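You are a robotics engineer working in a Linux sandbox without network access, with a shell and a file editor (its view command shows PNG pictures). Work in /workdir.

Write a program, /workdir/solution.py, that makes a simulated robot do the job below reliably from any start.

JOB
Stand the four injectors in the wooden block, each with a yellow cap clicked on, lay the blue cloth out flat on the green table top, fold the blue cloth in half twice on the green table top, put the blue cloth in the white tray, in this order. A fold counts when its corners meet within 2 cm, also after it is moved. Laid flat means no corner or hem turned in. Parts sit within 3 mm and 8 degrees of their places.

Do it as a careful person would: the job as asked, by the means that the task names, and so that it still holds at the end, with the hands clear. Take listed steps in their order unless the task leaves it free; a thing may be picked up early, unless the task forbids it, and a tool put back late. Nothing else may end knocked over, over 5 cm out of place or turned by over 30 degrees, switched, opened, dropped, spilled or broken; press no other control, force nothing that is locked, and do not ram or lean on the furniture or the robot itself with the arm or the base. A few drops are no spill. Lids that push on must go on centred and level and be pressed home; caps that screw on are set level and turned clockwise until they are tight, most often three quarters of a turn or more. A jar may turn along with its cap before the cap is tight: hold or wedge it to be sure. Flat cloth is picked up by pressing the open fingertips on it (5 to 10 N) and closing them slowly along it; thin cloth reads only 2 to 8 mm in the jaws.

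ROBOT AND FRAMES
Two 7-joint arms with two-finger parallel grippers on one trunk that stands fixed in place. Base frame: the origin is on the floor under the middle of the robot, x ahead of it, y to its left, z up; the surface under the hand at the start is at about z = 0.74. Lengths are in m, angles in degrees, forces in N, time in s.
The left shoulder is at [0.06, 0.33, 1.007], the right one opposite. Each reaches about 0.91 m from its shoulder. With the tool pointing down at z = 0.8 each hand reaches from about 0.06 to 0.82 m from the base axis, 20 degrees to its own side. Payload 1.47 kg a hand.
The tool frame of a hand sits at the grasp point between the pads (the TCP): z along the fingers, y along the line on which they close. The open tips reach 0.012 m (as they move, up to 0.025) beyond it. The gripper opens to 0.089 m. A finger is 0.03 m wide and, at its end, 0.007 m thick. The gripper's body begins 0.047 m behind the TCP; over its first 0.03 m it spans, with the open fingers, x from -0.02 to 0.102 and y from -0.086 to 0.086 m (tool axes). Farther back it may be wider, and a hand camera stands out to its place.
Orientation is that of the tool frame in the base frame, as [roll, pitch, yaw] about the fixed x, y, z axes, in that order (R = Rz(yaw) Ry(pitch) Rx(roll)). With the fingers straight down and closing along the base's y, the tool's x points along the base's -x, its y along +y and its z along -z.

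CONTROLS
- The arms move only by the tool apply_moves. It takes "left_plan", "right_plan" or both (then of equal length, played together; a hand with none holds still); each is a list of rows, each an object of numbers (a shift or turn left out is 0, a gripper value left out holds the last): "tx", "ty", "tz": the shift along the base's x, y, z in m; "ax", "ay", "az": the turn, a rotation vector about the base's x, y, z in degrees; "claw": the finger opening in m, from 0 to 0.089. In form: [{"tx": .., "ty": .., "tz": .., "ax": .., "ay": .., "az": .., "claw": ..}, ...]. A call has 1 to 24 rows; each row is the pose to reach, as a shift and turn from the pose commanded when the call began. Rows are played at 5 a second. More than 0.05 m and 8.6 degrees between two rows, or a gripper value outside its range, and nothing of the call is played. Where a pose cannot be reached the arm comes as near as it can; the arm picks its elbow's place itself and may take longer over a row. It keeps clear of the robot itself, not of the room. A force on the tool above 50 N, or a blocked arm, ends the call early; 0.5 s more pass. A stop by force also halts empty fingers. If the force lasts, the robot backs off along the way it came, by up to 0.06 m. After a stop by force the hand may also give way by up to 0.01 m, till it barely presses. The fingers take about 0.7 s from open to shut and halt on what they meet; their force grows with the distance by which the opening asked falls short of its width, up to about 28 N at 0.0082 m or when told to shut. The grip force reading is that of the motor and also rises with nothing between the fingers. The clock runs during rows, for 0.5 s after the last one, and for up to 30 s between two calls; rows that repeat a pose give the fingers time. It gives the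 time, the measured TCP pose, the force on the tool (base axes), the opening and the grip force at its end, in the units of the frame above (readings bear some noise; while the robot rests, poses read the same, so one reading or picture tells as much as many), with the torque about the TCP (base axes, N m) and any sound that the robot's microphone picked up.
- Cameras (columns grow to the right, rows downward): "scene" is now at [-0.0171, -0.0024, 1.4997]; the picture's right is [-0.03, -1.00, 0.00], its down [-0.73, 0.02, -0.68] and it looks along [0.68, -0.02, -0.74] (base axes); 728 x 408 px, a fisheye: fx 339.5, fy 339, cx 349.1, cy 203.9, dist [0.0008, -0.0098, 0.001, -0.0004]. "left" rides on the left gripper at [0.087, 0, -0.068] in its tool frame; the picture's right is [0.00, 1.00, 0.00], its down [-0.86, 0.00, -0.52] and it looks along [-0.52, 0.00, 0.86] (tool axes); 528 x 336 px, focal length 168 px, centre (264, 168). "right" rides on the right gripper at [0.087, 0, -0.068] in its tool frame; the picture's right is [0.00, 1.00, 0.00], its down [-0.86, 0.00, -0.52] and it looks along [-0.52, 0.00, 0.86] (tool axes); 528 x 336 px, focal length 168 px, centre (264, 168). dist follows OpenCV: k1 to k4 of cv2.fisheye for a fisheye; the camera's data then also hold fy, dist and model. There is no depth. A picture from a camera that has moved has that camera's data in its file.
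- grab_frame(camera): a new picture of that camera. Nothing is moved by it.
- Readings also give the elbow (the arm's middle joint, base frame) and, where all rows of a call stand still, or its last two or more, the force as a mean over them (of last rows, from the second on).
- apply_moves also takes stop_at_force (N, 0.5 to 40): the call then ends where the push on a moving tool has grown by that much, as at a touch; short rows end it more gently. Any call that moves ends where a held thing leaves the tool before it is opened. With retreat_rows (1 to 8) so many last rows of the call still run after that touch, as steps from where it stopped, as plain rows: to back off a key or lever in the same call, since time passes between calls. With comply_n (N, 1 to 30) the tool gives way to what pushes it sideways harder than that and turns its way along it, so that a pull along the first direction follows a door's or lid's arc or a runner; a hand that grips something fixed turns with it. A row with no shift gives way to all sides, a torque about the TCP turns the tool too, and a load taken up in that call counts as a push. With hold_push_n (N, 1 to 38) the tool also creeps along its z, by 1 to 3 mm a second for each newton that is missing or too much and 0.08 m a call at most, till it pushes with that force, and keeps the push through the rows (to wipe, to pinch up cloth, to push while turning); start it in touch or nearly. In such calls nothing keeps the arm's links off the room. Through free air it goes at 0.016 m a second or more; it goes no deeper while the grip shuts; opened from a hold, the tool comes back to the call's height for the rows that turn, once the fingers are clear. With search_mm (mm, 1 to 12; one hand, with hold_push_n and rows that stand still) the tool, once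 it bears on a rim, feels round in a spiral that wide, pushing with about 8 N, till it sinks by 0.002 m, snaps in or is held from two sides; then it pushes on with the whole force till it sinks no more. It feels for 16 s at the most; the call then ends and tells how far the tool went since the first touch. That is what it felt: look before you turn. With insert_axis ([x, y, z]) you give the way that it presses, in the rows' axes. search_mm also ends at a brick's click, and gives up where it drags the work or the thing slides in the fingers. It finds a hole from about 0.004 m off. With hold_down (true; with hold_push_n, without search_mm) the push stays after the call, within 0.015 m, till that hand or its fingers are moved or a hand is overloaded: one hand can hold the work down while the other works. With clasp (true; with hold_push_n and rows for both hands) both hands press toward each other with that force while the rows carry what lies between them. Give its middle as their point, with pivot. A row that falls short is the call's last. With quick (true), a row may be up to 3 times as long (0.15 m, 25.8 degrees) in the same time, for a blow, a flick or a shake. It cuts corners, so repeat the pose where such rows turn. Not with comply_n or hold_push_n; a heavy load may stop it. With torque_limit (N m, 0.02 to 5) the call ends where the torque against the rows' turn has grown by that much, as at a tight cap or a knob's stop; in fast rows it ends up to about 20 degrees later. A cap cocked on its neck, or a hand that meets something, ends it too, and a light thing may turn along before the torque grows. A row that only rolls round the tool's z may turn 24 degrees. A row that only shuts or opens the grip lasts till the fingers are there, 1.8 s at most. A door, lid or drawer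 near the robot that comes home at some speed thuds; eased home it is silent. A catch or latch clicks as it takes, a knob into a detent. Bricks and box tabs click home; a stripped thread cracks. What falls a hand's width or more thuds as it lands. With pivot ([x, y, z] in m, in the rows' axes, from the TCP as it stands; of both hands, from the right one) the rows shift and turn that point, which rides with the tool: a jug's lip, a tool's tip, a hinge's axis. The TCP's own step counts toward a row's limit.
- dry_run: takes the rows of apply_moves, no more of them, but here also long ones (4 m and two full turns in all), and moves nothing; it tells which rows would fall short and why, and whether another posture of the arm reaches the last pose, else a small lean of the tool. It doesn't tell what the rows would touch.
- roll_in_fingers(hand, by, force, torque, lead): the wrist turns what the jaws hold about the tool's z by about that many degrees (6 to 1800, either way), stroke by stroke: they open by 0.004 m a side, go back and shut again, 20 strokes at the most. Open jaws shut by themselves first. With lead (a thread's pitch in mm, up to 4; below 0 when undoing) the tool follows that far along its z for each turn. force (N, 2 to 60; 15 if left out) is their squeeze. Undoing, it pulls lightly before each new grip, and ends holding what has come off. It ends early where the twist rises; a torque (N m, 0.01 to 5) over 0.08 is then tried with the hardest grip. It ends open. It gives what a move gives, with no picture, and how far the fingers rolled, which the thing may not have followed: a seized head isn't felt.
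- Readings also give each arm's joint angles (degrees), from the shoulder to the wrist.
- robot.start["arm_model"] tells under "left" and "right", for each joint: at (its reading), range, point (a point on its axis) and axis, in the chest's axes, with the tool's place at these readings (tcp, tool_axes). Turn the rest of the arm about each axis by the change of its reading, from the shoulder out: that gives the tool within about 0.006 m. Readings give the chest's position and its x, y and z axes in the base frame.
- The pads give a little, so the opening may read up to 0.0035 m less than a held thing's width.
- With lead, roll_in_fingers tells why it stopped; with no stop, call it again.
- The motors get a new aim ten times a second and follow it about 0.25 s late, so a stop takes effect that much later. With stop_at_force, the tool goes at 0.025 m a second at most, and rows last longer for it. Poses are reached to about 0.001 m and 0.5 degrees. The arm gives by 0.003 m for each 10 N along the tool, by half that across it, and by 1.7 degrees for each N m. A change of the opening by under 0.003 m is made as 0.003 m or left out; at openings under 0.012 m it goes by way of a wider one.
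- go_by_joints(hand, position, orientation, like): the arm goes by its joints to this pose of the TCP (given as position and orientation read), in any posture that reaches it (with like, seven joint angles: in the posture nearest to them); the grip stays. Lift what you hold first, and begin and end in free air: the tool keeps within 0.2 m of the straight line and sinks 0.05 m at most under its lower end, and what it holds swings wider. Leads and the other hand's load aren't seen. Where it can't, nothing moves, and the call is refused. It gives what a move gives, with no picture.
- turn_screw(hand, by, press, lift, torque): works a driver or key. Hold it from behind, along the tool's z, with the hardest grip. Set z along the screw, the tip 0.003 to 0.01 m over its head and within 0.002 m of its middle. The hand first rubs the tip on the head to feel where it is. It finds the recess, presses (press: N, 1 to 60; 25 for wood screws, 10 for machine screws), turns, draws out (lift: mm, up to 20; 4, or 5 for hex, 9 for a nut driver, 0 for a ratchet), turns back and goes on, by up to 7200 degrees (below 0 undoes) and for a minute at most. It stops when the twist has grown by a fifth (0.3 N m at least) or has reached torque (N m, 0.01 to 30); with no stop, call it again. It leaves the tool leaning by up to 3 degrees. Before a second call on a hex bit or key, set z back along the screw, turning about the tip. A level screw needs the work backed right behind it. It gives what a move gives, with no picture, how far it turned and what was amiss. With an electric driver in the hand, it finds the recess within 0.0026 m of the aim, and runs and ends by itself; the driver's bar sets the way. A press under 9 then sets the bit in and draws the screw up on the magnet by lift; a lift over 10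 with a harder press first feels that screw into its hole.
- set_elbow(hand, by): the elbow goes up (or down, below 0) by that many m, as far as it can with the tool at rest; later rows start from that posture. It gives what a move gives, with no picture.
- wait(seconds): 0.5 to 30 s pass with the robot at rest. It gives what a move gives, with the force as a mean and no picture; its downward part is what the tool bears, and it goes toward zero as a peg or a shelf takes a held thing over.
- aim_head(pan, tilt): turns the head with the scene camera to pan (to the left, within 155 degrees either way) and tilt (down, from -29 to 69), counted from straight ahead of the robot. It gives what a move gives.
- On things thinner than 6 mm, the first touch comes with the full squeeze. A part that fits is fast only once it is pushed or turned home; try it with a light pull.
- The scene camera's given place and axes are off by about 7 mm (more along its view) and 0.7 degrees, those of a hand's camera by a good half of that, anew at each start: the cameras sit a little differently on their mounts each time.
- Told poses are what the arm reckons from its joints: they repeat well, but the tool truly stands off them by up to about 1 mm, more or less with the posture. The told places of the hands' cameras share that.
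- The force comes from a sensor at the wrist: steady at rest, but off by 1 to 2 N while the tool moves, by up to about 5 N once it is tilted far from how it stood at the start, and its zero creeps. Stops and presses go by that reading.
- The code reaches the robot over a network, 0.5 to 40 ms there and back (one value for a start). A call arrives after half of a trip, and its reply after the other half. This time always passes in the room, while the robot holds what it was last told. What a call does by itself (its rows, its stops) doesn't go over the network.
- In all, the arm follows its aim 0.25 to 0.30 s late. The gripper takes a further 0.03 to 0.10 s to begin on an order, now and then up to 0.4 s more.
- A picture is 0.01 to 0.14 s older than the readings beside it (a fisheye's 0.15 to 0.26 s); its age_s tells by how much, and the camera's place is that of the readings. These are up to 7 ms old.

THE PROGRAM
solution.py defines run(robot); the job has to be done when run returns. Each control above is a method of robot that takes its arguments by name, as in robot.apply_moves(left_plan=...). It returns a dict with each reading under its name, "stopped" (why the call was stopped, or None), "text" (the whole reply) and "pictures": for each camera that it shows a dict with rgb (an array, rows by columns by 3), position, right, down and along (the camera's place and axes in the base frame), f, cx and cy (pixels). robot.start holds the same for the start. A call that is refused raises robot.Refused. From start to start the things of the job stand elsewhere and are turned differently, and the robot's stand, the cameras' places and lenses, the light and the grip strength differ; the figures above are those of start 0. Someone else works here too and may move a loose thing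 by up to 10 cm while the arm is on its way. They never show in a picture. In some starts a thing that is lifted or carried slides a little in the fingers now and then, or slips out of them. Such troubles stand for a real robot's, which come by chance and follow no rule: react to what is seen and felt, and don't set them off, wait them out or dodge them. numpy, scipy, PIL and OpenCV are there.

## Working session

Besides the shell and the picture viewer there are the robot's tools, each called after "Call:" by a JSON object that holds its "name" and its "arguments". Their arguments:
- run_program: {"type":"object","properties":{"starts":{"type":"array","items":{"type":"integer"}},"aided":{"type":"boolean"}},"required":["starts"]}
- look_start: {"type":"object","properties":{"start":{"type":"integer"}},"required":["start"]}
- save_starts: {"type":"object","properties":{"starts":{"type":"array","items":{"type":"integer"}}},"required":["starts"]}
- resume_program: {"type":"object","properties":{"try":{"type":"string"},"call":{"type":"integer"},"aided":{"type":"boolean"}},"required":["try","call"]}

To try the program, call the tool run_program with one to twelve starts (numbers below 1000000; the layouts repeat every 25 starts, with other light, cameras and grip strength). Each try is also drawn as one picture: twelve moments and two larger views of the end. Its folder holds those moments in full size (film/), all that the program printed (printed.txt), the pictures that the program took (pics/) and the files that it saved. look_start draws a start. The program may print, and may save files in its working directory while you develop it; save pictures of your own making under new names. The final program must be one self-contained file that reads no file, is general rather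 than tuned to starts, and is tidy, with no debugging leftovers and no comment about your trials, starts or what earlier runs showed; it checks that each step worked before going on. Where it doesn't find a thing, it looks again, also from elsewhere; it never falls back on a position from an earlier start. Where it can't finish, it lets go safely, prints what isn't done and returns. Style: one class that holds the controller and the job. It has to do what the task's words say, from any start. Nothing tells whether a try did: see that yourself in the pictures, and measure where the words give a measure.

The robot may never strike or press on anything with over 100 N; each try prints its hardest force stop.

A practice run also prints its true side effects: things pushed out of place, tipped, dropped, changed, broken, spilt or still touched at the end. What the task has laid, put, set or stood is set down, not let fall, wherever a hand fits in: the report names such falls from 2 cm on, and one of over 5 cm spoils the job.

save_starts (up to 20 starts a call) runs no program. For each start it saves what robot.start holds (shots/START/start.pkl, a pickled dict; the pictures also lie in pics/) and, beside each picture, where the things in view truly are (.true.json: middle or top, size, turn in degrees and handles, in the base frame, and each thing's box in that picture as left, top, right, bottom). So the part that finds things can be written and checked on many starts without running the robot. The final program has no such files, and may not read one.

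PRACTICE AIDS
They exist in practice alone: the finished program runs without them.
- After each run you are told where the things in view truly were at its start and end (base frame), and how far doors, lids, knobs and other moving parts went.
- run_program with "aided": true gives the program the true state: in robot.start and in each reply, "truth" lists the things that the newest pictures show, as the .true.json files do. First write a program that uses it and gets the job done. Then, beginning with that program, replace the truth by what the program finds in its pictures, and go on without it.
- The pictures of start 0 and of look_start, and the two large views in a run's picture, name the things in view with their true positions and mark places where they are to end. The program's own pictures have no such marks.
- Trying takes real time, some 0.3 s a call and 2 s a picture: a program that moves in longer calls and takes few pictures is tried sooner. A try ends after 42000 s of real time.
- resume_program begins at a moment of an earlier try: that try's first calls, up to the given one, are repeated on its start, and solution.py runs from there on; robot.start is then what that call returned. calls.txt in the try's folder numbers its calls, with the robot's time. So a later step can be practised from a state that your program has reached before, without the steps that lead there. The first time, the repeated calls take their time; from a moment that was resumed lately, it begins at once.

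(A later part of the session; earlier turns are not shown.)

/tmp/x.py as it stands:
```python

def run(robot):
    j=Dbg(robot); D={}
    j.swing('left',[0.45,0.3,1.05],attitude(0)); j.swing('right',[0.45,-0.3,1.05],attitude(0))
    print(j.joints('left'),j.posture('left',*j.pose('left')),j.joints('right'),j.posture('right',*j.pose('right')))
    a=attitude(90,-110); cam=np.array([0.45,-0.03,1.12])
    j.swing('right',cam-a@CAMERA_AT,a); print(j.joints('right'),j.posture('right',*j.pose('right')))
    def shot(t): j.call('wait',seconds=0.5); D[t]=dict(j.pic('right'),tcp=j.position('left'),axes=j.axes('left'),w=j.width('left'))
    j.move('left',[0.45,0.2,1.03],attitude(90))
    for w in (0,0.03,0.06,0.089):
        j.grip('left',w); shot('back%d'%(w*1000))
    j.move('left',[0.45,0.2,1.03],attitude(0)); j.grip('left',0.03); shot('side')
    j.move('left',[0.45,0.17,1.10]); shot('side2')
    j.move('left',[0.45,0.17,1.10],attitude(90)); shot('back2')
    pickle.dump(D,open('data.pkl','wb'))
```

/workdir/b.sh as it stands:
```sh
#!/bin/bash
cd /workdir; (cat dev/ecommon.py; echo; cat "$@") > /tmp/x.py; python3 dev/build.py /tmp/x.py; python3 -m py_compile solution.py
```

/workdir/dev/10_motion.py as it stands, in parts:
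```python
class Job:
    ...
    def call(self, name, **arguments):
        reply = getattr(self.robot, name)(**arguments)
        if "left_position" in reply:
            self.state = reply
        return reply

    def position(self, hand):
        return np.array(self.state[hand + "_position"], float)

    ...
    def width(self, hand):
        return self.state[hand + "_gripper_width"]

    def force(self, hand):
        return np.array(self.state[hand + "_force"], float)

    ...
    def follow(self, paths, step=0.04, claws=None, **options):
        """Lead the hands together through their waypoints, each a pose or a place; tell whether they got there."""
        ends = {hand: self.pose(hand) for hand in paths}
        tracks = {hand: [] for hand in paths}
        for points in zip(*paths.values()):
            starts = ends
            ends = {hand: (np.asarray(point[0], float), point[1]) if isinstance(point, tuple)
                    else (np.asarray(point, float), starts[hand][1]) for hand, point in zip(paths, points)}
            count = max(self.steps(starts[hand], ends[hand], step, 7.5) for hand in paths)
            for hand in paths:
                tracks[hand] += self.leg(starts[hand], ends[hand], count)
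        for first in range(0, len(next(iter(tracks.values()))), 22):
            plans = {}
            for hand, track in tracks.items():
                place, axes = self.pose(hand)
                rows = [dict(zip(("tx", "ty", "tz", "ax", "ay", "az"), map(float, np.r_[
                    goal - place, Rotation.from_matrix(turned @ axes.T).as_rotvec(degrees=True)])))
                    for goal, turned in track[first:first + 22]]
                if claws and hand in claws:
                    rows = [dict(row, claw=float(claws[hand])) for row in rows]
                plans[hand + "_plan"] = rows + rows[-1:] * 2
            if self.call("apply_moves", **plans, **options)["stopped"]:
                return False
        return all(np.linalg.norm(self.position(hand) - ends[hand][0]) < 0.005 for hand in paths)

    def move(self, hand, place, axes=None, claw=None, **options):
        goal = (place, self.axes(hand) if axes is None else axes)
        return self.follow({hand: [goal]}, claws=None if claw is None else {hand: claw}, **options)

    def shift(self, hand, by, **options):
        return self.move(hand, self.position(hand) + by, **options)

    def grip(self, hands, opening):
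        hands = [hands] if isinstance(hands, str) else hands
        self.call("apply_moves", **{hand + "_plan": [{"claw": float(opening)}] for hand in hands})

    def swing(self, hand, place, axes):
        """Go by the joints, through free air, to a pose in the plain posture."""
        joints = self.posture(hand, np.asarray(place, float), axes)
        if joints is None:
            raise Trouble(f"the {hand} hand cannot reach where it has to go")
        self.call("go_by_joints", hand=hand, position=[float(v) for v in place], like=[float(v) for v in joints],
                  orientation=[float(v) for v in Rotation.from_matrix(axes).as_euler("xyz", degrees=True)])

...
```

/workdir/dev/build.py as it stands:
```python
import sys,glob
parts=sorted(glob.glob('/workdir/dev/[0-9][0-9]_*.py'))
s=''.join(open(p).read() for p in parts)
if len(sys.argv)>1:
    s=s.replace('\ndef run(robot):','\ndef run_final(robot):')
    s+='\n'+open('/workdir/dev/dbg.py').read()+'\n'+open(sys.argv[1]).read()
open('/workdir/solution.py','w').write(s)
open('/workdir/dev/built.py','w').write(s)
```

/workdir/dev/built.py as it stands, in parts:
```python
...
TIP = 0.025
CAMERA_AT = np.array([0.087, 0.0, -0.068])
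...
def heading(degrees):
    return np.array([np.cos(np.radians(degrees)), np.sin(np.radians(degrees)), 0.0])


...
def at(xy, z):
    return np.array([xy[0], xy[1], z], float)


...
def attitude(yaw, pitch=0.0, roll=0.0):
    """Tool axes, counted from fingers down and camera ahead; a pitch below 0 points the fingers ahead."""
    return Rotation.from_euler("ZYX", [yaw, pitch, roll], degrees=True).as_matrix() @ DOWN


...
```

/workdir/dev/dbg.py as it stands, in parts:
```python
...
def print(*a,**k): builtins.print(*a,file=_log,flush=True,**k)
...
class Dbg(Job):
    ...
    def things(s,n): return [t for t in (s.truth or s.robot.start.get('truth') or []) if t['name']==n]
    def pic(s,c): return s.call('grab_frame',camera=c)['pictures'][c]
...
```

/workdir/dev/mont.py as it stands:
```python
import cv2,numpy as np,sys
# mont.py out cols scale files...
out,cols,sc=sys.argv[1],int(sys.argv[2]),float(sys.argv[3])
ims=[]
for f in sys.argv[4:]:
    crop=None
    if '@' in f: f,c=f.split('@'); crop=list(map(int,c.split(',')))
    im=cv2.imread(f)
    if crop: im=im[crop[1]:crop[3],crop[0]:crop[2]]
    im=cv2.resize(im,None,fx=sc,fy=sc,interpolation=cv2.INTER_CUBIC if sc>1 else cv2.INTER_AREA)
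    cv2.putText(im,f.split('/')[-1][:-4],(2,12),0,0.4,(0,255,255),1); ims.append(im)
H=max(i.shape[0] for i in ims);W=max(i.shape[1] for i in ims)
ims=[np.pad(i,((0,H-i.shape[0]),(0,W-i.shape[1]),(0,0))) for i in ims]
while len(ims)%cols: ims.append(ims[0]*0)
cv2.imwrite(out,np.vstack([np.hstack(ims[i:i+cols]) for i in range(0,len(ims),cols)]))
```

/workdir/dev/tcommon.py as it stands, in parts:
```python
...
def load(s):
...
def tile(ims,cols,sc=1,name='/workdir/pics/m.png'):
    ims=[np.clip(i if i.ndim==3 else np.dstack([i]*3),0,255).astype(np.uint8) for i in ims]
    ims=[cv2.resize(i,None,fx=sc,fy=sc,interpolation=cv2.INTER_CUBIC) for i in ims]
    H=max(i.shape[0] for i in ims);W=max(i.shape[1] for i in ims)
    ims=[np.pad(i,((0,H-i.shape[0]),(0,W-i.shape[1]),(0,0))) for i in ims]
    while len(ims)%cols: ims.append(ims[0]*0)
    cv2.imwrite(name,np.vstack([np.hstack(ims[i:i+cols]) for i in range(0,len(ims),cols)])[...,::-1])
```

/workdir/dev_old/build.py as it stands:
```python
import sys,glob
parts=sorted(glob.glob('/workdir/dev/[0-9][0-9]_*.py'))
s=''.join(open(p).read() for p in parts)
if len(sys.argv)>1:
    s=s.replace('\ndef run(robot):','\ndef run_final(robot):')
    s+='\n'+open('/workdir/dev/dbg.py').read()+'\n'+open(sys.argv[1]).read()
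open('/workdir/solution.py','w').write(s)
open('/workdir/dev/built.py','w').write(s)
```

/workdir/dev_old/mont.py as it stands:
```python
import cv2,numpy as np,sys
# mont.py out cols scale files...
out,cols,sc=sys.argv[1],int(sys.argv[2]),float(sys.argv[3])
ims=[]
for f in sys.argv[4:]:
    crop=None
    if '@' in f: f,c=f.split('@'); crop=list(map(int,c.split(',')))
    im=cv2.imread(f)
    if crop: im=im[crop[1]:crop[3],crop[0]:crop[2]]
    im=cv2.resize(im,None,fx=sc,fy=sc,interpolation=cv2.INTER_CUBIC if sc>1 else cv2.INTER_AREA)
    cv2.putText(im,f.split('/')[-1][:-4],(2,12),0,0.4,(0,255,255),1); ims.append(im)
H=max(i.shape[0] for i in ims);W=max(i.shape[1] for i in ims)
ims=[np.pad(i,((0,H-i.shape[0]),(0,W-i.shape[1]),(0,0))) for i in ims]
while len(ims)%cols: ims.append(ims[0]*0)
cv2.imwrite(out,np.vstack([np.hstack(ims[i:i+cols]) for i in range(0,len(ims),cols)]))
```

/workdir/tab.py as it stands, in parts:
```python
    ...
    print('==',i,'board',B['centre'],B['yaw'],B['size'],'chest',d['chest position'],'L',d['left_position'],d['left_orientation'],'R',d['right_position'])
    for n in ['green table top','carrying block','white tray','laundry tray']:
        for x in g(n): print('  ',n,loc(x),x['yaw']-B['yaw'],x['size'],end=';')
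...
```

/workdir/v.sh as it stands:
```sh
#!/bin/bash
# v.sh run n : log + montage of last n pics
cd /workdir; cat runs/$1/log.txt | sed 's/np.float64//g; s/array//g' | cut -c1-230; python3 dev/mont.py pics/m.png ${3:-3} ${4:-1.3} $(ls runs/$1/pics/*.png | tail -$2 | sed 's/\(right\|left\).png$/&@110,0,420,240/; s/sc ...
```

```bash
cd /workdir && python3 - <<'E'
import json,glob,numpy as np,pickle
for s in range(8,15):
    T={}
    for f in glob.glob('shots/%d/pics/*.true.json'%s):
        d=json.load(open(f)); 
        for t in d['things']:
            T[(t['name'],tuple(t.get('centre',t.get('top'))))]=t
    T=list(T.values())
    b=[t for t in T if t['name']=='green table top'][0]
    c=np.array(b['top'])-[0.19,-0.185,0]
    print(s,c[:2].round(3))
    for n in ('tested injector','yellow dust cap'):
        print('   ',n[:3],[(*((np.array(t['centre'])-[c[0],c[1],0.74])*1000).round().astype(int).tolist(),int(t.get('turn',t.get('yaw',0))),int(t.get('tilt',0))) for t in T if t['name']==n])
E
cat > /tmp/g.py <<'E'
exec(open('/workdir/dev/tcommon.py').read())
ims=[]
for s in (3,4,9,10,12,6):
    V,T=load(s)
    ims.append(V['survey_left'].rgb[:260,90:440]*1.2)
print(V.keys())
tile(ims,3,1.5)
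E
python3 /tmp/g.py
```

```text
8 [0.58  0.325]
    tes [(-82, 35, 25, 11, 94), (90, 23, 62, -90, 0), (90, -23, 62, -90, 0), (90, -69, 62, -90, 0)]
    yel [(-130, -3, 19, -179, 0), (-95, -87, 19, 19, 0), (-144, -73, 7, -178, 0)]
9 [0.43  0.275]
    tes [(90, 69, 62, -90, 0), (90, 23, 62, -90, 0), (90, -23, 62, -90, 0), (90, -105, 45, -100, 0)]
    yel [(-95, 69, 19, -90, 0), (47, 81, 19, -26, 0), (-126, -140, 7, -175, 180), (-73, -95, 19, 144, 0)]
10 [0.43  0.325]
    tes [(-90, -116, 12, 80, 90), (49, 4, 24, 159, 90), (90, -23, 62, -90, 0), (90, -69, 62, -90, 0)]
    yel [(-95, 69, 19, -90, 0), (-125, 25, 19, 135, 0), (-99, 107, 8, -1, 90)]
11 [0.58  0.225]
    tes [(97, 116, 12, 91, 90), (90, 23, 62, -90, 0), (90, -23, 62, -90, 0), (90, -69, 62, -90, 0)]
    yel [(-133, -48, 19, 176, 0), (-90, -59, 19, 89, 0), (-119, 107, 8, -179, 90)]
12 [0.43  0.325]
    tes [(90, 69, 62, -90, 0), (51, 70, 24, -161, 90), (31, 20, 24, 0, 90), (49, -61, 41, -53, 53)]
    yel [(-84, -57, 19, -115, 0), (-99, 108, 8, 0, 90), (-120, -132, 7, -105, 180), (-58, 84, 19, -101, 0)]
13 [0.58  0.225]
    tes [(90, 69, 62, -90, 0), (90, 23, 62, -90, 0), (90, -23, 62, -90, 0), (90, -69, 62, -90, 0)]
    yel [(-116, 92, 19, 75, 0), (-122, 8, 19, 136, 0), (-111, -48, 19, 54, 0)]
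14 [0.48  0.275]
    tes [(90, 69, 62, -90, 0), (-82, 114, 13, -93, 93), (59, 0, 24, 29, 90), (61, 56, 24, -121, 90)]
    yel [(-84, 45, 19, -52, 0), (-128, 28, 19, -93, 0), (-95, -23, 19, -90, 0)]
dict_keys(['survey_left', 'survey_right', 'cal_right0', 'cal_right1', 'cal_right2', 'cal_right3', 'cal_left0', 'cal_left1', 'cal_left2', 'cal_left3', 'top0', 'top1', 'top2', 'top3', 'top4', 'side', 'front'])
```

View /workdir/pics/m.png

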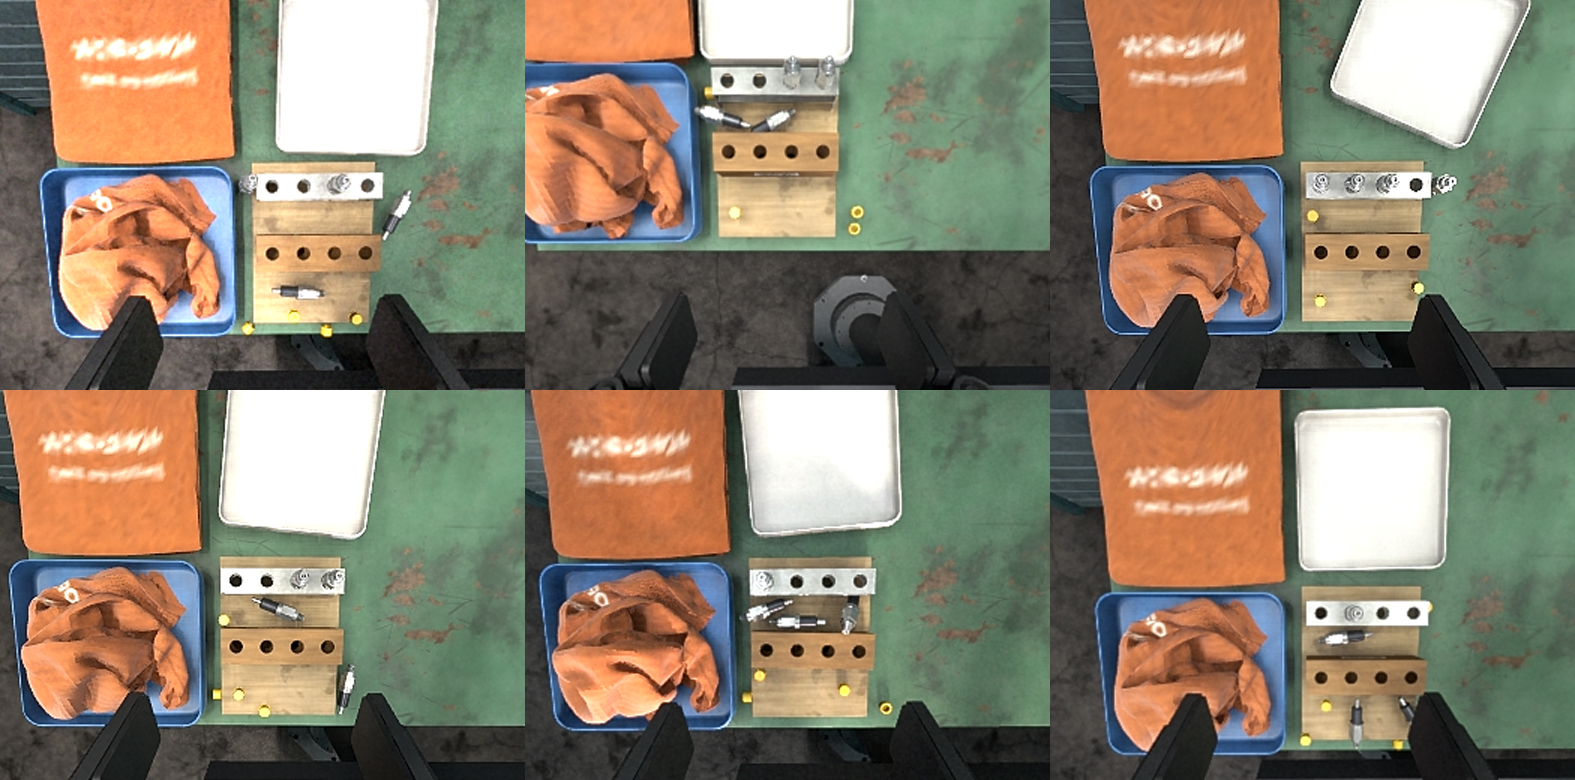

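```bash
cd /workdir
cat > dev/e12.py <<'E'
def run(robot):
    j=Dbg(robot); L='left'
    j.swing('left',[0.45,0.3,1.05],attitude(-90)); j.swing('right',[0.45,-0.3,1.05],attitude(0))
    j.pic(L); B=np.array(j.things('carrying block')[0]['centre']); I=sorted([t['centre'] for t in j.things('tested injector')],key=lambda c:-c[1]); C=[t['centre'] for t in j.things('yellow dust cap')]
    a=attitude(90,-75); cam=B+[0,-0.24,0.13]
    j.swing('right',cam-a@CAMERA_AT,a)
    def rep(t): print(t,'#%d'%j.n,j.position(L),j.force(L),j.state[L+'_torque'],j.width(L),j.state.get('stopped'))
    def inj(): j.pic('right'); print([(t['centre'],t['tilt']) for t in j.things('tested injector')],j.things('carrying block')[0]['centre'])
    for k,c in enumerate(I):
        j.move(L,at(c,0.90),attitude(-90),claw=0.04)
        j.move(L,at(c,0.814+TIP),stop_at_force=8); j.grip(L,0); rep('grip')
        j.move(L,at(c,0.90)); h=at(B,0)+[0,0.069-0.046*k,0]+heading(40+100*k)*0.001*(k+0.3)
        j.move(L,h+[0,0,0.90]); j.move(L,h+[0,0,0.878]); 
        j.move(L,h+[0,0,0.83],stop_at_force=6,step=0.005); rep('down')
        j.call('apply_moves',left_plan=[{}]*3,hold_push_n=10,search_mm=5); rep('search'); inj()
        j.grip(L,0.04); j.shift(L,[0,0,0.06]); inj()
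    I=sorted([t['centre'] for t in j.things('tested injector')],key=lambda c:-c[1])
    C=sorted(C,key=lambda c:c[0])
    for k,c in enumerate(C):
        j.move(L,at(c,0.93),attitude(-90),claw=0.024)
        j.move(L,at(c,0.83)); j.move(L,at(c,0.757+TIP),stop_at_force=8); j.grip(L,0); rep('cap grip')
        j.move(L,at(c,0.90)); h=at(B,0)+[0,0.069-0.046*k,0]+heading(40+100*k)*0.001*(k+0.3)
        j.move(L,h+[0,0,0.90]); j.move(L,h+[0,0,0.885]); j.pic('right')
        j.move(L,h+[0,0,0.86],stop_at_force=4,step=0.003); rep('down')
        j.call('apply_moves',left_plan=[{}]*3,hold_push_n=36,search_mm=5); rep('search'); j.pic('right')
        j.grip(L,0.03); j.shift(L,[0,0,0.06]); j.pic('right'); print([(t['centre'],t['tilt']) for t in j.things('yellow dust cap')])
E
./b.sh dev/e12.py
```

```text
(no output)
```

Call:
{"name": "run_program", "arguments": {"starts": [1], "aided": true}}

```text
start 1: the program ran to its end; ended at 249 s after 108 calls; force stops 0; side effects: none; picture: runs/023_start1/film.png
truly, at the start (base frame, m): tested injector middle [0.57, 0.344, 0.802], turned -90.0 degrees; tested injector middle [0.57, 0.298, 0.802], turned -90.0 degrees; tested injector middle [0.57, 0.252, 0.802], turned -90.0 degrees; tested injector middle [0.57, 0.206, 0.802], turned -90.0 degrees; yellow dust cap middle [0.528, 0.278, 0.759], turned -95.0 degrees; yellow dust cap middle [0.524, 0.373, 0.759], turned 161.0 degrees; yellow dust cap middle [0.529, 0.33, 0.759], turned 143.0 degrees; yellow dust cap middle [0.407, 0.355, 0.759], turned 63.0 degrees; blue cloth middle [0.413, -0.366, 0.757], its own corners [[0.519, -0.292, 0.741], [0.479, -0.402, 0.741], [0.343, -0.378, 0.741], [0.331, -0.284, 0.741]], 29% lying open; green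 table top top [0.67, 0.09, 0.74], turned -90.0 degrees; cloth tray top [0.74, 0.275, 0.744], turned -90.0 degrees; carrying block middle [0.472, 0.275, 0.777], turned -90.0 degrees; injector board middle [0.48, 0.275, 0.77], turned -90.0 degrees; red peg middle [0.685, -0.255, 0.746], turned -4.0 degrees; orange t-shirt middle [0.463, 0.555, 0.783], its own corners (two of the hem, then the upper outer ends) [[0.344, 0.555, 0.749], [0.502, 0.571, 0.745], [0.364, 0.44, 0.756], [0.385, 0.636, 0.749]], the middle of its top edge [0.591, 0.484, 0.746], 14% lying open; yellow peg middle [0.685, -0.305, 0.746], turned 5.0 degrees
truly, at the end (base frame, m): tested injector middle [0.485, 0.358, 0.804], turned -63.0 degrees; tested injector middle [0.492, 0.313, 0.804], turned -70.0 degrees; tested injector middle [0.499, 0.267, 0.804], turned -71.0 degrees; tested injector middle [0.506, 0.223, 0.804], turned -93.0 degrees; yellow dust cap middle [0.533, 0.279, 0.759], turned -95.0 degrees; yellow dust cap middle [0.524, 0.373, 0.759], turned 161.0 degrees; yellow dust cap middle [0.529, 0.33, 0.759], turned 143.0 degrees; yellow dust cap middle [0.485, 0.358, 0.845], turned 72.0 degrees; blue cloth middle [0.413, -0.366, 0.757], its own corners [[0.519, -0.292, 0.741], [0.479, -0.402, 0.741], [0.343, -0.378, 0.741], [0.331, -0.284, 0.741]], 29% lying open; green table top top [0.67, 0.09, 0.74], turned -90.0 degrees; cloth tray top [0.74, 0.275, 0.744], turned -90.0 degrees; carrying block middle [0.496, 0.29, 0.777], turned -82.0 degrees; injector board middle [0.48, 0.275, 0.77], turned -90.0 degrees; white tray middle [0.74, 0.275, 0.751], turned -90.0 degrees; orange t-shirt middle [0.463, 0.555, 0.783], its own corners (two of the hem, then the upper outer ends)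 [[0.344, 0.555, 0.749], [0.502, 0.571, 0.745], [0.364, 0.44, 0.756], [0.385, 0.636, 0.749]], the middle of its top edge [0.591, 0.484, 0.746], 14% lying open; laundry tray middle [0.47, 0.547, 0.762], turned -90.0 degrees
```

```bash
cd /workdir && ./v.sh 023_start1 12 4 1.2
```

```text
grip #7 [0.5704 0.3445 0.8395] [-0.7  0.3  0.3] [-0.05, 0.0, 0.01] 0.0251 None
down #11 [0.4729 0.3446 0.8412] [-0.4 -0.1 -0.5] [0.05, 0.01, 0.01] 0.0251 stopped in row 10 (left hand): the force on the tool changed by as much as was asked; the commanded pose now lies on the row's line, as far along as the to
  #12 TEXT the left tool went since the first touch: [0.003, 0.0058, -0.0004]
search #12 [0.4758 0.3503 0.8407] [-2.5  1.5  5. ] [0.02, 0.02, 0.01] 0.0251 None
[([0.476, 0.35, 0.804], 0), ([0.57, 0.298, 0.802], 0), ([0.57, 0.252, 0.802], 0), ([0.57, 0.206, 0.802], 0)] [0.47, 0.281, 0.777]
[([0.476, 0.35, 0.804], 0), ([0.57, 0.298, 0.802], 0), ([0.57, 0.252, 0.802], 0), ([0.57, 0.206, 0.802], 0)] [0.47, 0.281, 0.777]
grip #19 [0.5699 0.2979 0.8388] [ 0.1 -0.2  0.1] [0.04, 0.03, 0.0] 0.0251 None
down #23 [0.4715 0.2992 0.8689] [-0.4  0.  -1.9] [-0.01, -0.04, 0.0] 0.0251 stopped in row 4 (left hand): the force on the tool changed by as much as was asked; the commanded pose now lies on the row's line, as far along as the to
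  #24 TEXT the left tool went since the first touch: [-0.0032, -0.0047, -0.0009]
search #24 [0.469  0.2946 0.8678] [ 2.8 -1.1  6.5] [-0.08, -0.09, 0.01] 0.0251 None
[([0.479, 0.348, 0.804], 0), ([0.469, 0.295, 0.832], 1), ([0.57, 0.252, 0.802], 0), ([0.57, 0.206, 0.802], 0)] [0.473, 0.279, 0.777]
  #27 SHORT left [0.4689 0.2947 0.9278] [0.4652 0.2953 0.9229] [  4.4  -8.7   0.6 134.   -0.1  54.9 -85.2]
[([0.479, 0.348, 0.804], 0), ([0.473, 0.31, 0.823], 21), ([0.57, 0.252, 0.802], 0), ([0.57, 0.206, 0.802], 0)] [0.473, 0.279, 0.777]
grip #31 [0.5704 0.2518 0.8391] [-0.2 -0.2  0. ] [0.04, -0.02, -0.01] 0.0251 None
down #35 [0.471  0.2498 0.8691] [-0.1 -0.2 -1.8] [0.04, 0.0, 0.0] 0.0251 stopped in row 4 (left hand): the force on the tool changed by as much as was asked; the commanded pose now lies on the row's line, as far along as the tool 
  #36 TEXT the left tool went since the first touch: [0.0036, -0.0044, -0.001]
search #36 [0.4749 0.2454 0.8679] [2.4 2.4 4.5] [0.16, -0.15, 0.01] 0.0251 None
[([0.48, 0.346, 0.804], 0), ([0.475, 0.308, 0.823], 21), ([0.475, 0.247, 0.832], 1), ([0.57, 0.206, 0.802], 0)] [0.475, 0.277, 0.777]
  #39 SHORT left [0.4754 0.2454 0.9279] [0.4716 0.244  0.9239] [  7.3  -6.5   4.4 131.7   0.6  54.6 -78.6]
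[([0.48, 0.346, 0.804], 0), ([0.475, 0.308, 0.823], 20), ([0.474, 0.262, 0.823], 20), ([0.57, 0.206, 0.802], 0)] [0.475, 0.277, 0.777]
grip #43 [0.57   0.2061 0.8392] [-0.3  0.   0.3] [-0.01, -0.07, -0.01] 0.0251 None
down #47 [0.4751 0.2048 0.8691] [-0.2 -0.2 -1.9] [0.03, -0.01, 0.0] 0.0251 stopped in row 4 (left hand): the force on the tool changed by as much as was asked; the commanded pose now lies on the row's line, as far along as the too
  #48 TEXT the left tool went since the first touch: [-0.0038, -0.0048, -0.0008]
search #48 [0.4725 0.1999 0.8683] [ 2.6 -1.8  7.1] [-0.12, -0.11, 0.01] 0.0251 None
[([0.481, 0.344, 0.804], 0), ([0.477, 0.306, 0.823], 20), ([0.478, 0.26, 0.823], 19), ([0.473, 0.2, 0.832], 1)] [0.479, 0.275, 0.777]
  #51 SHORT left [0.4721 0.2001 0.9283] [0.4681 0.2021 0.9225] [  9.4  -4.8   7.8 129.9   1.   55.1 -72.4]
[([0.481, 0.344, 0.804], 0), ([0.477, 0.306, 0.823], 20), ([0.478, 0.26, 0.823], 19), ([0.479, 0.214, 0.824], 20)] [0.479, 0.275, 0.777]
cap grip #56 [0.4072 0.3556 0.7821] [-0.1  0.   0. ] [-0.01, 0.0, 0.0] 0.0173 None
down #61 [0.4724 0.344  0.8792] [-0.3  0.  -0.1] [0.0, -0.03, 0.0] 0.0173 stopped in row 4 (left hand): the force on the tool changed by as much as was asked; the commanded pose now lies on the row's line, as far along as the tool
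  #62 STOP apply_moves stopped in row 3 (left hand): it sank and bears again, or is held from two sides; the commanded pose is now the measured one
  #62 TEXT the left tool went since the first touch: [0.0062, 0.0007, -0.0176]
  #62 TEXT heard: snap
search #62 [0.4795 0.3446 0.8615] [-0.6  0.1  2.4] [0.03, 0.0, 0.0] 0.0173 stopped in row 3 (left hand): it sank and bears again, or is held from two sides; the commanded pose is now the measured one
[([0.528, 0.278, 0.759], 0), ([0.524, 0.373, 0.759], 0), ([0.529, 0.33, 0.759], 0), ([0.479, 0.344, 0.845], 0)]
cap grip #70 [0.5246 0.3723 0.8275] [-0.4  0.  -0.3] [-0.01, -0.03, 0.0] 0.0 None
down #75 [0.471  0.2975 0.8824] [ 0.1 -2.2  0.8] [-0.07, -0.02, -0.01] 0.0 stopped in row 3 (left hand): the force on the tool changed by as much as was asked; the commanded pose now lies on the row's line, as far along as the too
  #76 STOP apply_moves stopped in row 3 (left hand): it sank and bears again, or is held from two sides; the commanded pose is now the measured one
  #76 TEXT the left tool went since the first touch: [0.0036, -0.0079, -0.0202]
search #76 [0.4759 0.2896 0.8621] [-1.2 -0.8  1.8] [0.01, -0.02, 0.01] 0.0 stopped in row 3 (left hand): it sank and bears again, or is held from two sides; the commanded pose is now the measured one
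[([0.528, 0.278, 0.759], 0), ([0.524, 0.373, 0.759], 0), ([0.529, 0.33, 0.759], 0), ([0.481, 0.356, 0.845], 0)]
cap grip #84 [0.5286 0.2782 0.8195] [-0.3  0.  -0.4] [-0.01, -0.02, 0.0] 0.0 None
down #89 [0.4718 0.2498 0.8816] [-0.4 -0.2 -0.2] [0.02, -0.04, 0.01] 0.0 stopped in row 4 (left hand): the force on the tool changed by as much as was asked; the commanded pose now lies on the row's line, as far along as the tool 
  #90 TEXT the left tool went since the first touch: [-0.0023, 0.0009, -0.0083]
search #90 [0.4713 0.2507 0.8734] [-0.8 -0.7  8.6] [0.07, -0.1, 0.0] 0.0 None
[([0.528, 0.278, 0.759], 0), ([0.524, 0.373, 0.759], 0), ([0.529, 0.33, 0.759], 0), ([0.481, 0.356, 0.845], 0)]
cap grip #98 [0.5295 0.3301 0.8195] [-0.4 -0.2 -0.2] [0.01, -0.04, 0.01] 0.0 None
down #103 [0.4748 0.2052 0.8603] [-0.5 -0.2 -0.4] [0.02, -0.05, 0.0] 0.0 None
  #104 STOP apply_moves stopped in row 3 (left hand): it sank and bears again, or is held from two sides; the commanded pose is now the measured one
  #104 TEXT the left tool went since the first touch: [-0.0033, -0.0024, -0.0303]
search #104 [0.4713 0.2018 0.8267] [-1.9 -1.4  1.6] [0.05, 0.0, 0.0] 0.0 stopped in row 3 (left hand): it sank and bears again, or is held from two sides; the commanded pose is now the measured one
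[([0.533, 0.279, 0.759], 0), ([0.524, 0.373, 0.759], 0), ([0.529, 0.33, 0.759], 0), ([0.485, 0.358, 0.845], 0)]
```

View /workdir/pics/m.png

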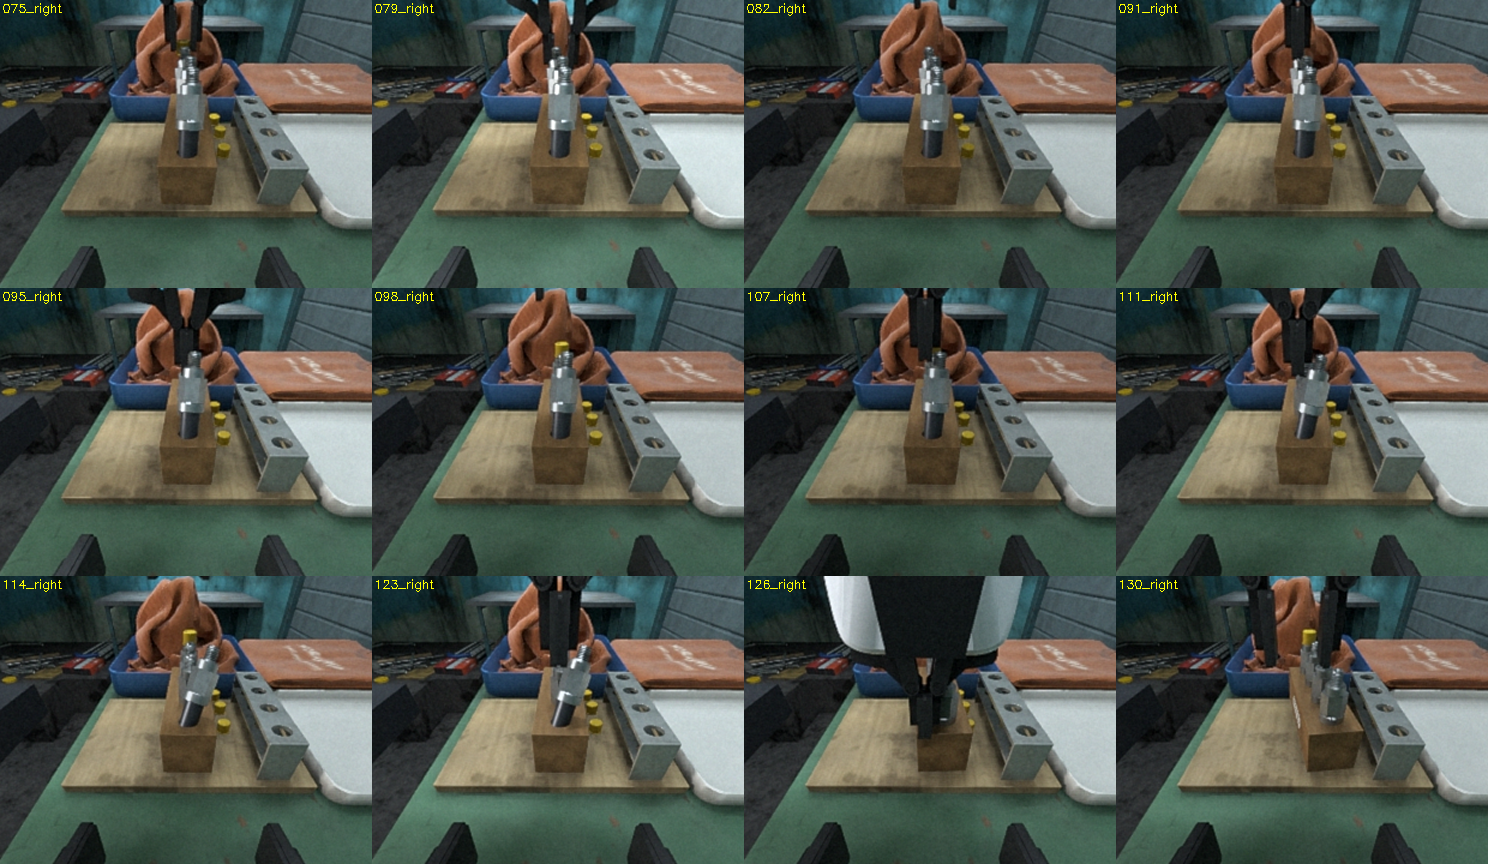

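```bash
cd /workdir && cat > dev/e12.py <<'E'
def run(robot):
    j=Dbg(robot); L='left'
    j.swing('left',[0.45,0.3,1.05],attitude(-90)); j.swing('right',[0.45,-0.3,1.05],attitude(0))
    j.pic(L); B=np.array(j.things('carrying block')[0]['centre']); I=sorted([t['centre'] for t in j.things('tested injector')],key=lambda c:-c[1]); C=[t['centre'] for t in j.things('yellow dust cap')]
    a=attitude(90,-75); cam=B+[0,-0.24,0.13]
    j.swing('right',cam-a@CAMERA_AT,a)
    def rep(t): print(t,'#%d'%j.n,j.position(L),j.force(L),j.width(L),bool(j.state.get('stopped')))
    def hole(k):
        j.pic('right'); b=j.things('carrying block')[0]; print('block',b['centre'],b['yaw']); return at(b['centre'],0)-heading(b['yaw'])*(0.069-0.046*k)
    for k,c in enumerate(I):
        j.move(L,at(c,0.90),attitude(-90),claw=0.04)
        j.move(L,at(c,0.814+TIP),stop_at_force=8); j.grip(L,0)
        j.move(L,at(c,0.90)); rep('lifted'); h=hole(k)+heading(40+100*k)*0.001*(k+1.5)
        j.move(L,h+[0,0,0.90]); j.move(L,h+[0,0,0.873]); 
        j.move(L,h+[0,0,0.86],stop_at_force=3,step=0.003); rep('down')
        j.move(L,h+[0,0,0.873])
        n=44; j.follow({L:[h+[0,0,0.873]+heading(i*24)*(0.0072-0.0012*i/n) for i in range(n)]+[h+[0,0,0.873]]})
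        hole(k)
        j.move(L,h+[0,0,0.83],stop_at_force=6,step=0.005); rep('down2')
        j.grip(L,0.04); j.shift(L,[0,0,0.06])
    hole(0)
    C=sorted(C,key=lambda c:c[0])
    for k,c in enumerate(C[:3]):
        j.move(L,at(c,0.93),attitude(-90),claw=0.024)
        j.move(L,at(c,0.83)); j.move(L,at(c,0.757+TIP),stop_at_force=8); j.grip(L,0); rep('cap grip')
        j.move(L,at(c,0.90)); h=hole(k)+heading(40+100*k)*0.001*(k+0.7)
        j.move(L,h+[0,0,0.90]); j.move(L,h+[0,0,0.885]); 
        j.move(L,h+[0,0,0.86],stop_at_force=3,step=0.002); rep('down')
        j.move(L,h+[0,0,0.86],stop_at_force=12,step=0.002); rep('down'); j.pic('right')
        j.grip(L,0.03); j.shift(L,[0,0,0.04]); j.pic('right'); print([(t['centre'],t['tilt']) for t in j.things('yellow dust cap')])
        j.grip(L,0); j.move(L,h+[0,0,0.893]);  j.move(L,h+[0,0,0.86],stop_at_force=3,step=0.002); rep('touch')
        j.call('apply_moves',left_plan=[{}]*10,hold_push_n=38); rep('press'); j.shift(L,[0,0,0.03])
        j.pic('right'); print([(t['centre'],t['tilt']) for t in j.things('yellow dust cap')])
E
./b.sh dev/e12.py
```

```text
(no output)
```

Call:
{"name": "run_program", "arguments": {"starts": [5,13], "aided": true}}

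```text
start 5: the program ran to its end; ended at 204 s after 129 calls; force stops 0; side effects: none; picture: runs/024_start5/film.png
truly, at the start (base frame, m): tested injector middle [0.57, 0.344, 0.802], turned -90.0 degrees; tested injector middle [0.57, 0.298, 0.802], turned -90.0 degrees; tested injector middle [0.57, 0.252, 0.802], turned -90.0 degrees; tested injector middle [0.57, 0.206, 0.802], turned -90.0 degrees; yellow dust cap middle [0.357, 0.352, 0.759], turned 44.0 degrees; yellow dust cap middle [0.392, 0.323, 0.759], turned -179.0 degrees; yellow dust cap middle [0.358, 0.251, 0.759], turned -65.0 degrees; yellow dust cap middle [0.534, 0.341, 0.759], turned -178.0 degrees; blue cloth middle [0.465, -0.365, 0.757], its own corners [[0.594, -0.367, 0.741], [0.509, -0.435, 0.741], [0.407, -0.371, 0.741], [0.472, -0.238, 0.741]], 30% lying open; green table top top [0.67, 0.09, 0.74], turned -90.0 degrees; cloth tray top [0.754, 0.264, 0.744], turned -95.0 degrees; carrying block middle [0.472, 0.275, 0.777], turned -90.0 degrees; injector board middle [0.48, 0.275, 0.77], turned -90.0 degrees
truly, at the end (base frame, m): tested injector middle [0.471, 0.344, 0.804], turned -90.0 degrees; tested injector middle [0.471, 0.299, 0.804], turned -92.0 degrees; tested injector middle [0.471, 0.252, 0.804], turned -90.0 degrees; tested injector middle [0.471, 0.206, 0.804], turned -90.0 degrees; yellow dust cap middle [0.471, 0.344, 0.845], turned 49.0 degrees; yellow dust cap middle [0.471, 0.252, 0.845], turned 172.0 degrees; yellow dust cap middle [0.471, 0.299, 0.845], turned -65.0 degrees; yellow dust cap middle [0.534, 0.341, 0.759], turned -178.0 degrees; blue cloth middle [0.465, -0.365, 0.757], its own corners [[0.594, -0.367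, 0.741], [0.509, -0.435, 0.741], [0.407, -0.371, 0.741], [0.472, -0.238, 0.741]], 30% lying open; green table top top [0.67, 0.09, 0.74], turned -90.0 degrees; cloth tray top [0.754, 0.264, 0.744], turned -95.0 degrees; carrying block middle [0.471, 0.275, 0.777], turned -90.0 degrees; injector board middle [0.48, 0.275, 0.77], turned -90.0 degrees; white tray middle [0.754, 0.264, 0.751], turned -95.0 degrees; orange t-shirt middle [0.463, 0.555, 0.783], its own corners (two of the hem, then the upper outer ends) [[0.344, 0.555, 0.749], [0.502, 0.571, 0.745], [0.364, 0.44, 0.756], [0.385, 0.636, 0.749]], the middle of its top edge [0.591, 0.484, 0.746], 14% lying open; laundry tray middle [0.47, 0.547, 0.762], turned -90.0 degrees

start 13: the program ran to its end; ended at 209 s after 129 calls; force stops 0; side effects: none; picture: runs/024_start13/film.png
truly, at the start (base frame, m): tested injector middle [0.67, 0.294, 0.802], turned -90.0 degrees; tested injector middle [0.67, 0.248, 0.802], turned -90.0 degrees; tested injector middle [0.67, 0.202, 0.802], turned -90.0 degrees; tested injector middle [0.67, 0.156, 0.802], turned -90.0 degrees; yellow dust cap middle [0.464, 0.317, 0.759], turned 75.0 degrees; yellow dust cap middle [0.458, 0.233, 0.759], turned 136.0 degrees; yellow dust cap middle [0.469, 0.177, 0.759], turned 54.0 degrees; blue cloth middle [0.558, -0.399, 0.757], its own corners [[0.683, -0.403, 0.741], [0.604, -0.473, 0.741], [0.48, -0.414, 0.741], [0.51, -0.272, 0.741]], 37% lying open; green table top top [0.77, 0.04, 0.74], turned -90.0 degrees; cloth tray top [0.871, 0.193, 0.744], turned -87.0 degrees; orange t-shirt middle [0.563, 0.505, 0.783], its own corners (two of the hem, then the upper outer ends) [[0.444, 0.505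, 0.749], [0.602, 0.521, 0.745], [0.464, 0.39, 0.756], [0.485, 0.586, 0.749]], the middle of its top edge [0.691, 0.434, 0.746], 14% lying open; laundry tray middle [0.57, 0.497, 0.762], turned -90.0 degrees
truly, at the end (base frame, m): tested injector middle [0.575, 0.295, 0.804], turned -86.0 degrees; tested injector middle [0.575, 0.25, 0.804], turned -89.0 degrees; tested injector middle [0.575, 0.204, 0.804], turned -93.0 degrees; tested injector middle [0.575, 0.156, 0.804], turned -90.0 degrees; yellow dust cap middle [0.575, 0.25, 0.845], turned 75.0 degrees; yellow dust cap middle [0.575, 0.295, 0.845], turned 136.0 degrees; yellow dust cap middle [0.624, 0.223, 0.759], turned -62.0 degrees; yellow dust cap middle [0.575, 0.204, 0.845], turned 34.0 degrees; blue cloth middle [0.558, -0.399, 0.757], its own corners [[0.683, -0.403, 0.741], [0.604, -0.473, 0.741], [0.48, -0.414, 0.741], [0.51, -0.272, 0.741]], 37% lying open; green table top top [0.77, 0.04, 0.74], turned -90.0 degrees; cloth tray top [0.871, 0.193, 0.744], turned -87.0 degrees; carrying block middle [0.575, 0.226, 0.777], turned -90.0 degrees; injector board middle [0.58, 0.225, 0.77], turned -90.0 degrees; orange t-shirt middle [0.563, 0.505, 0.783], its own corners (two of the hem, then the upper outer ends) [[0.444, 0.505, 0.749], [0.602, 0.521, 0.745], [0.464, 0.39, 0.756], [0.485, 0.586, 0.749]], the middle of its top edge [0.691, 0.434, 0.746], 14% lying open; laundry tray middle [0.57, 0.497, 0.762], turned -90.0 degrees; white tray middle [0.871, 0.193, 0.751], turned -87.0 degrees
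```

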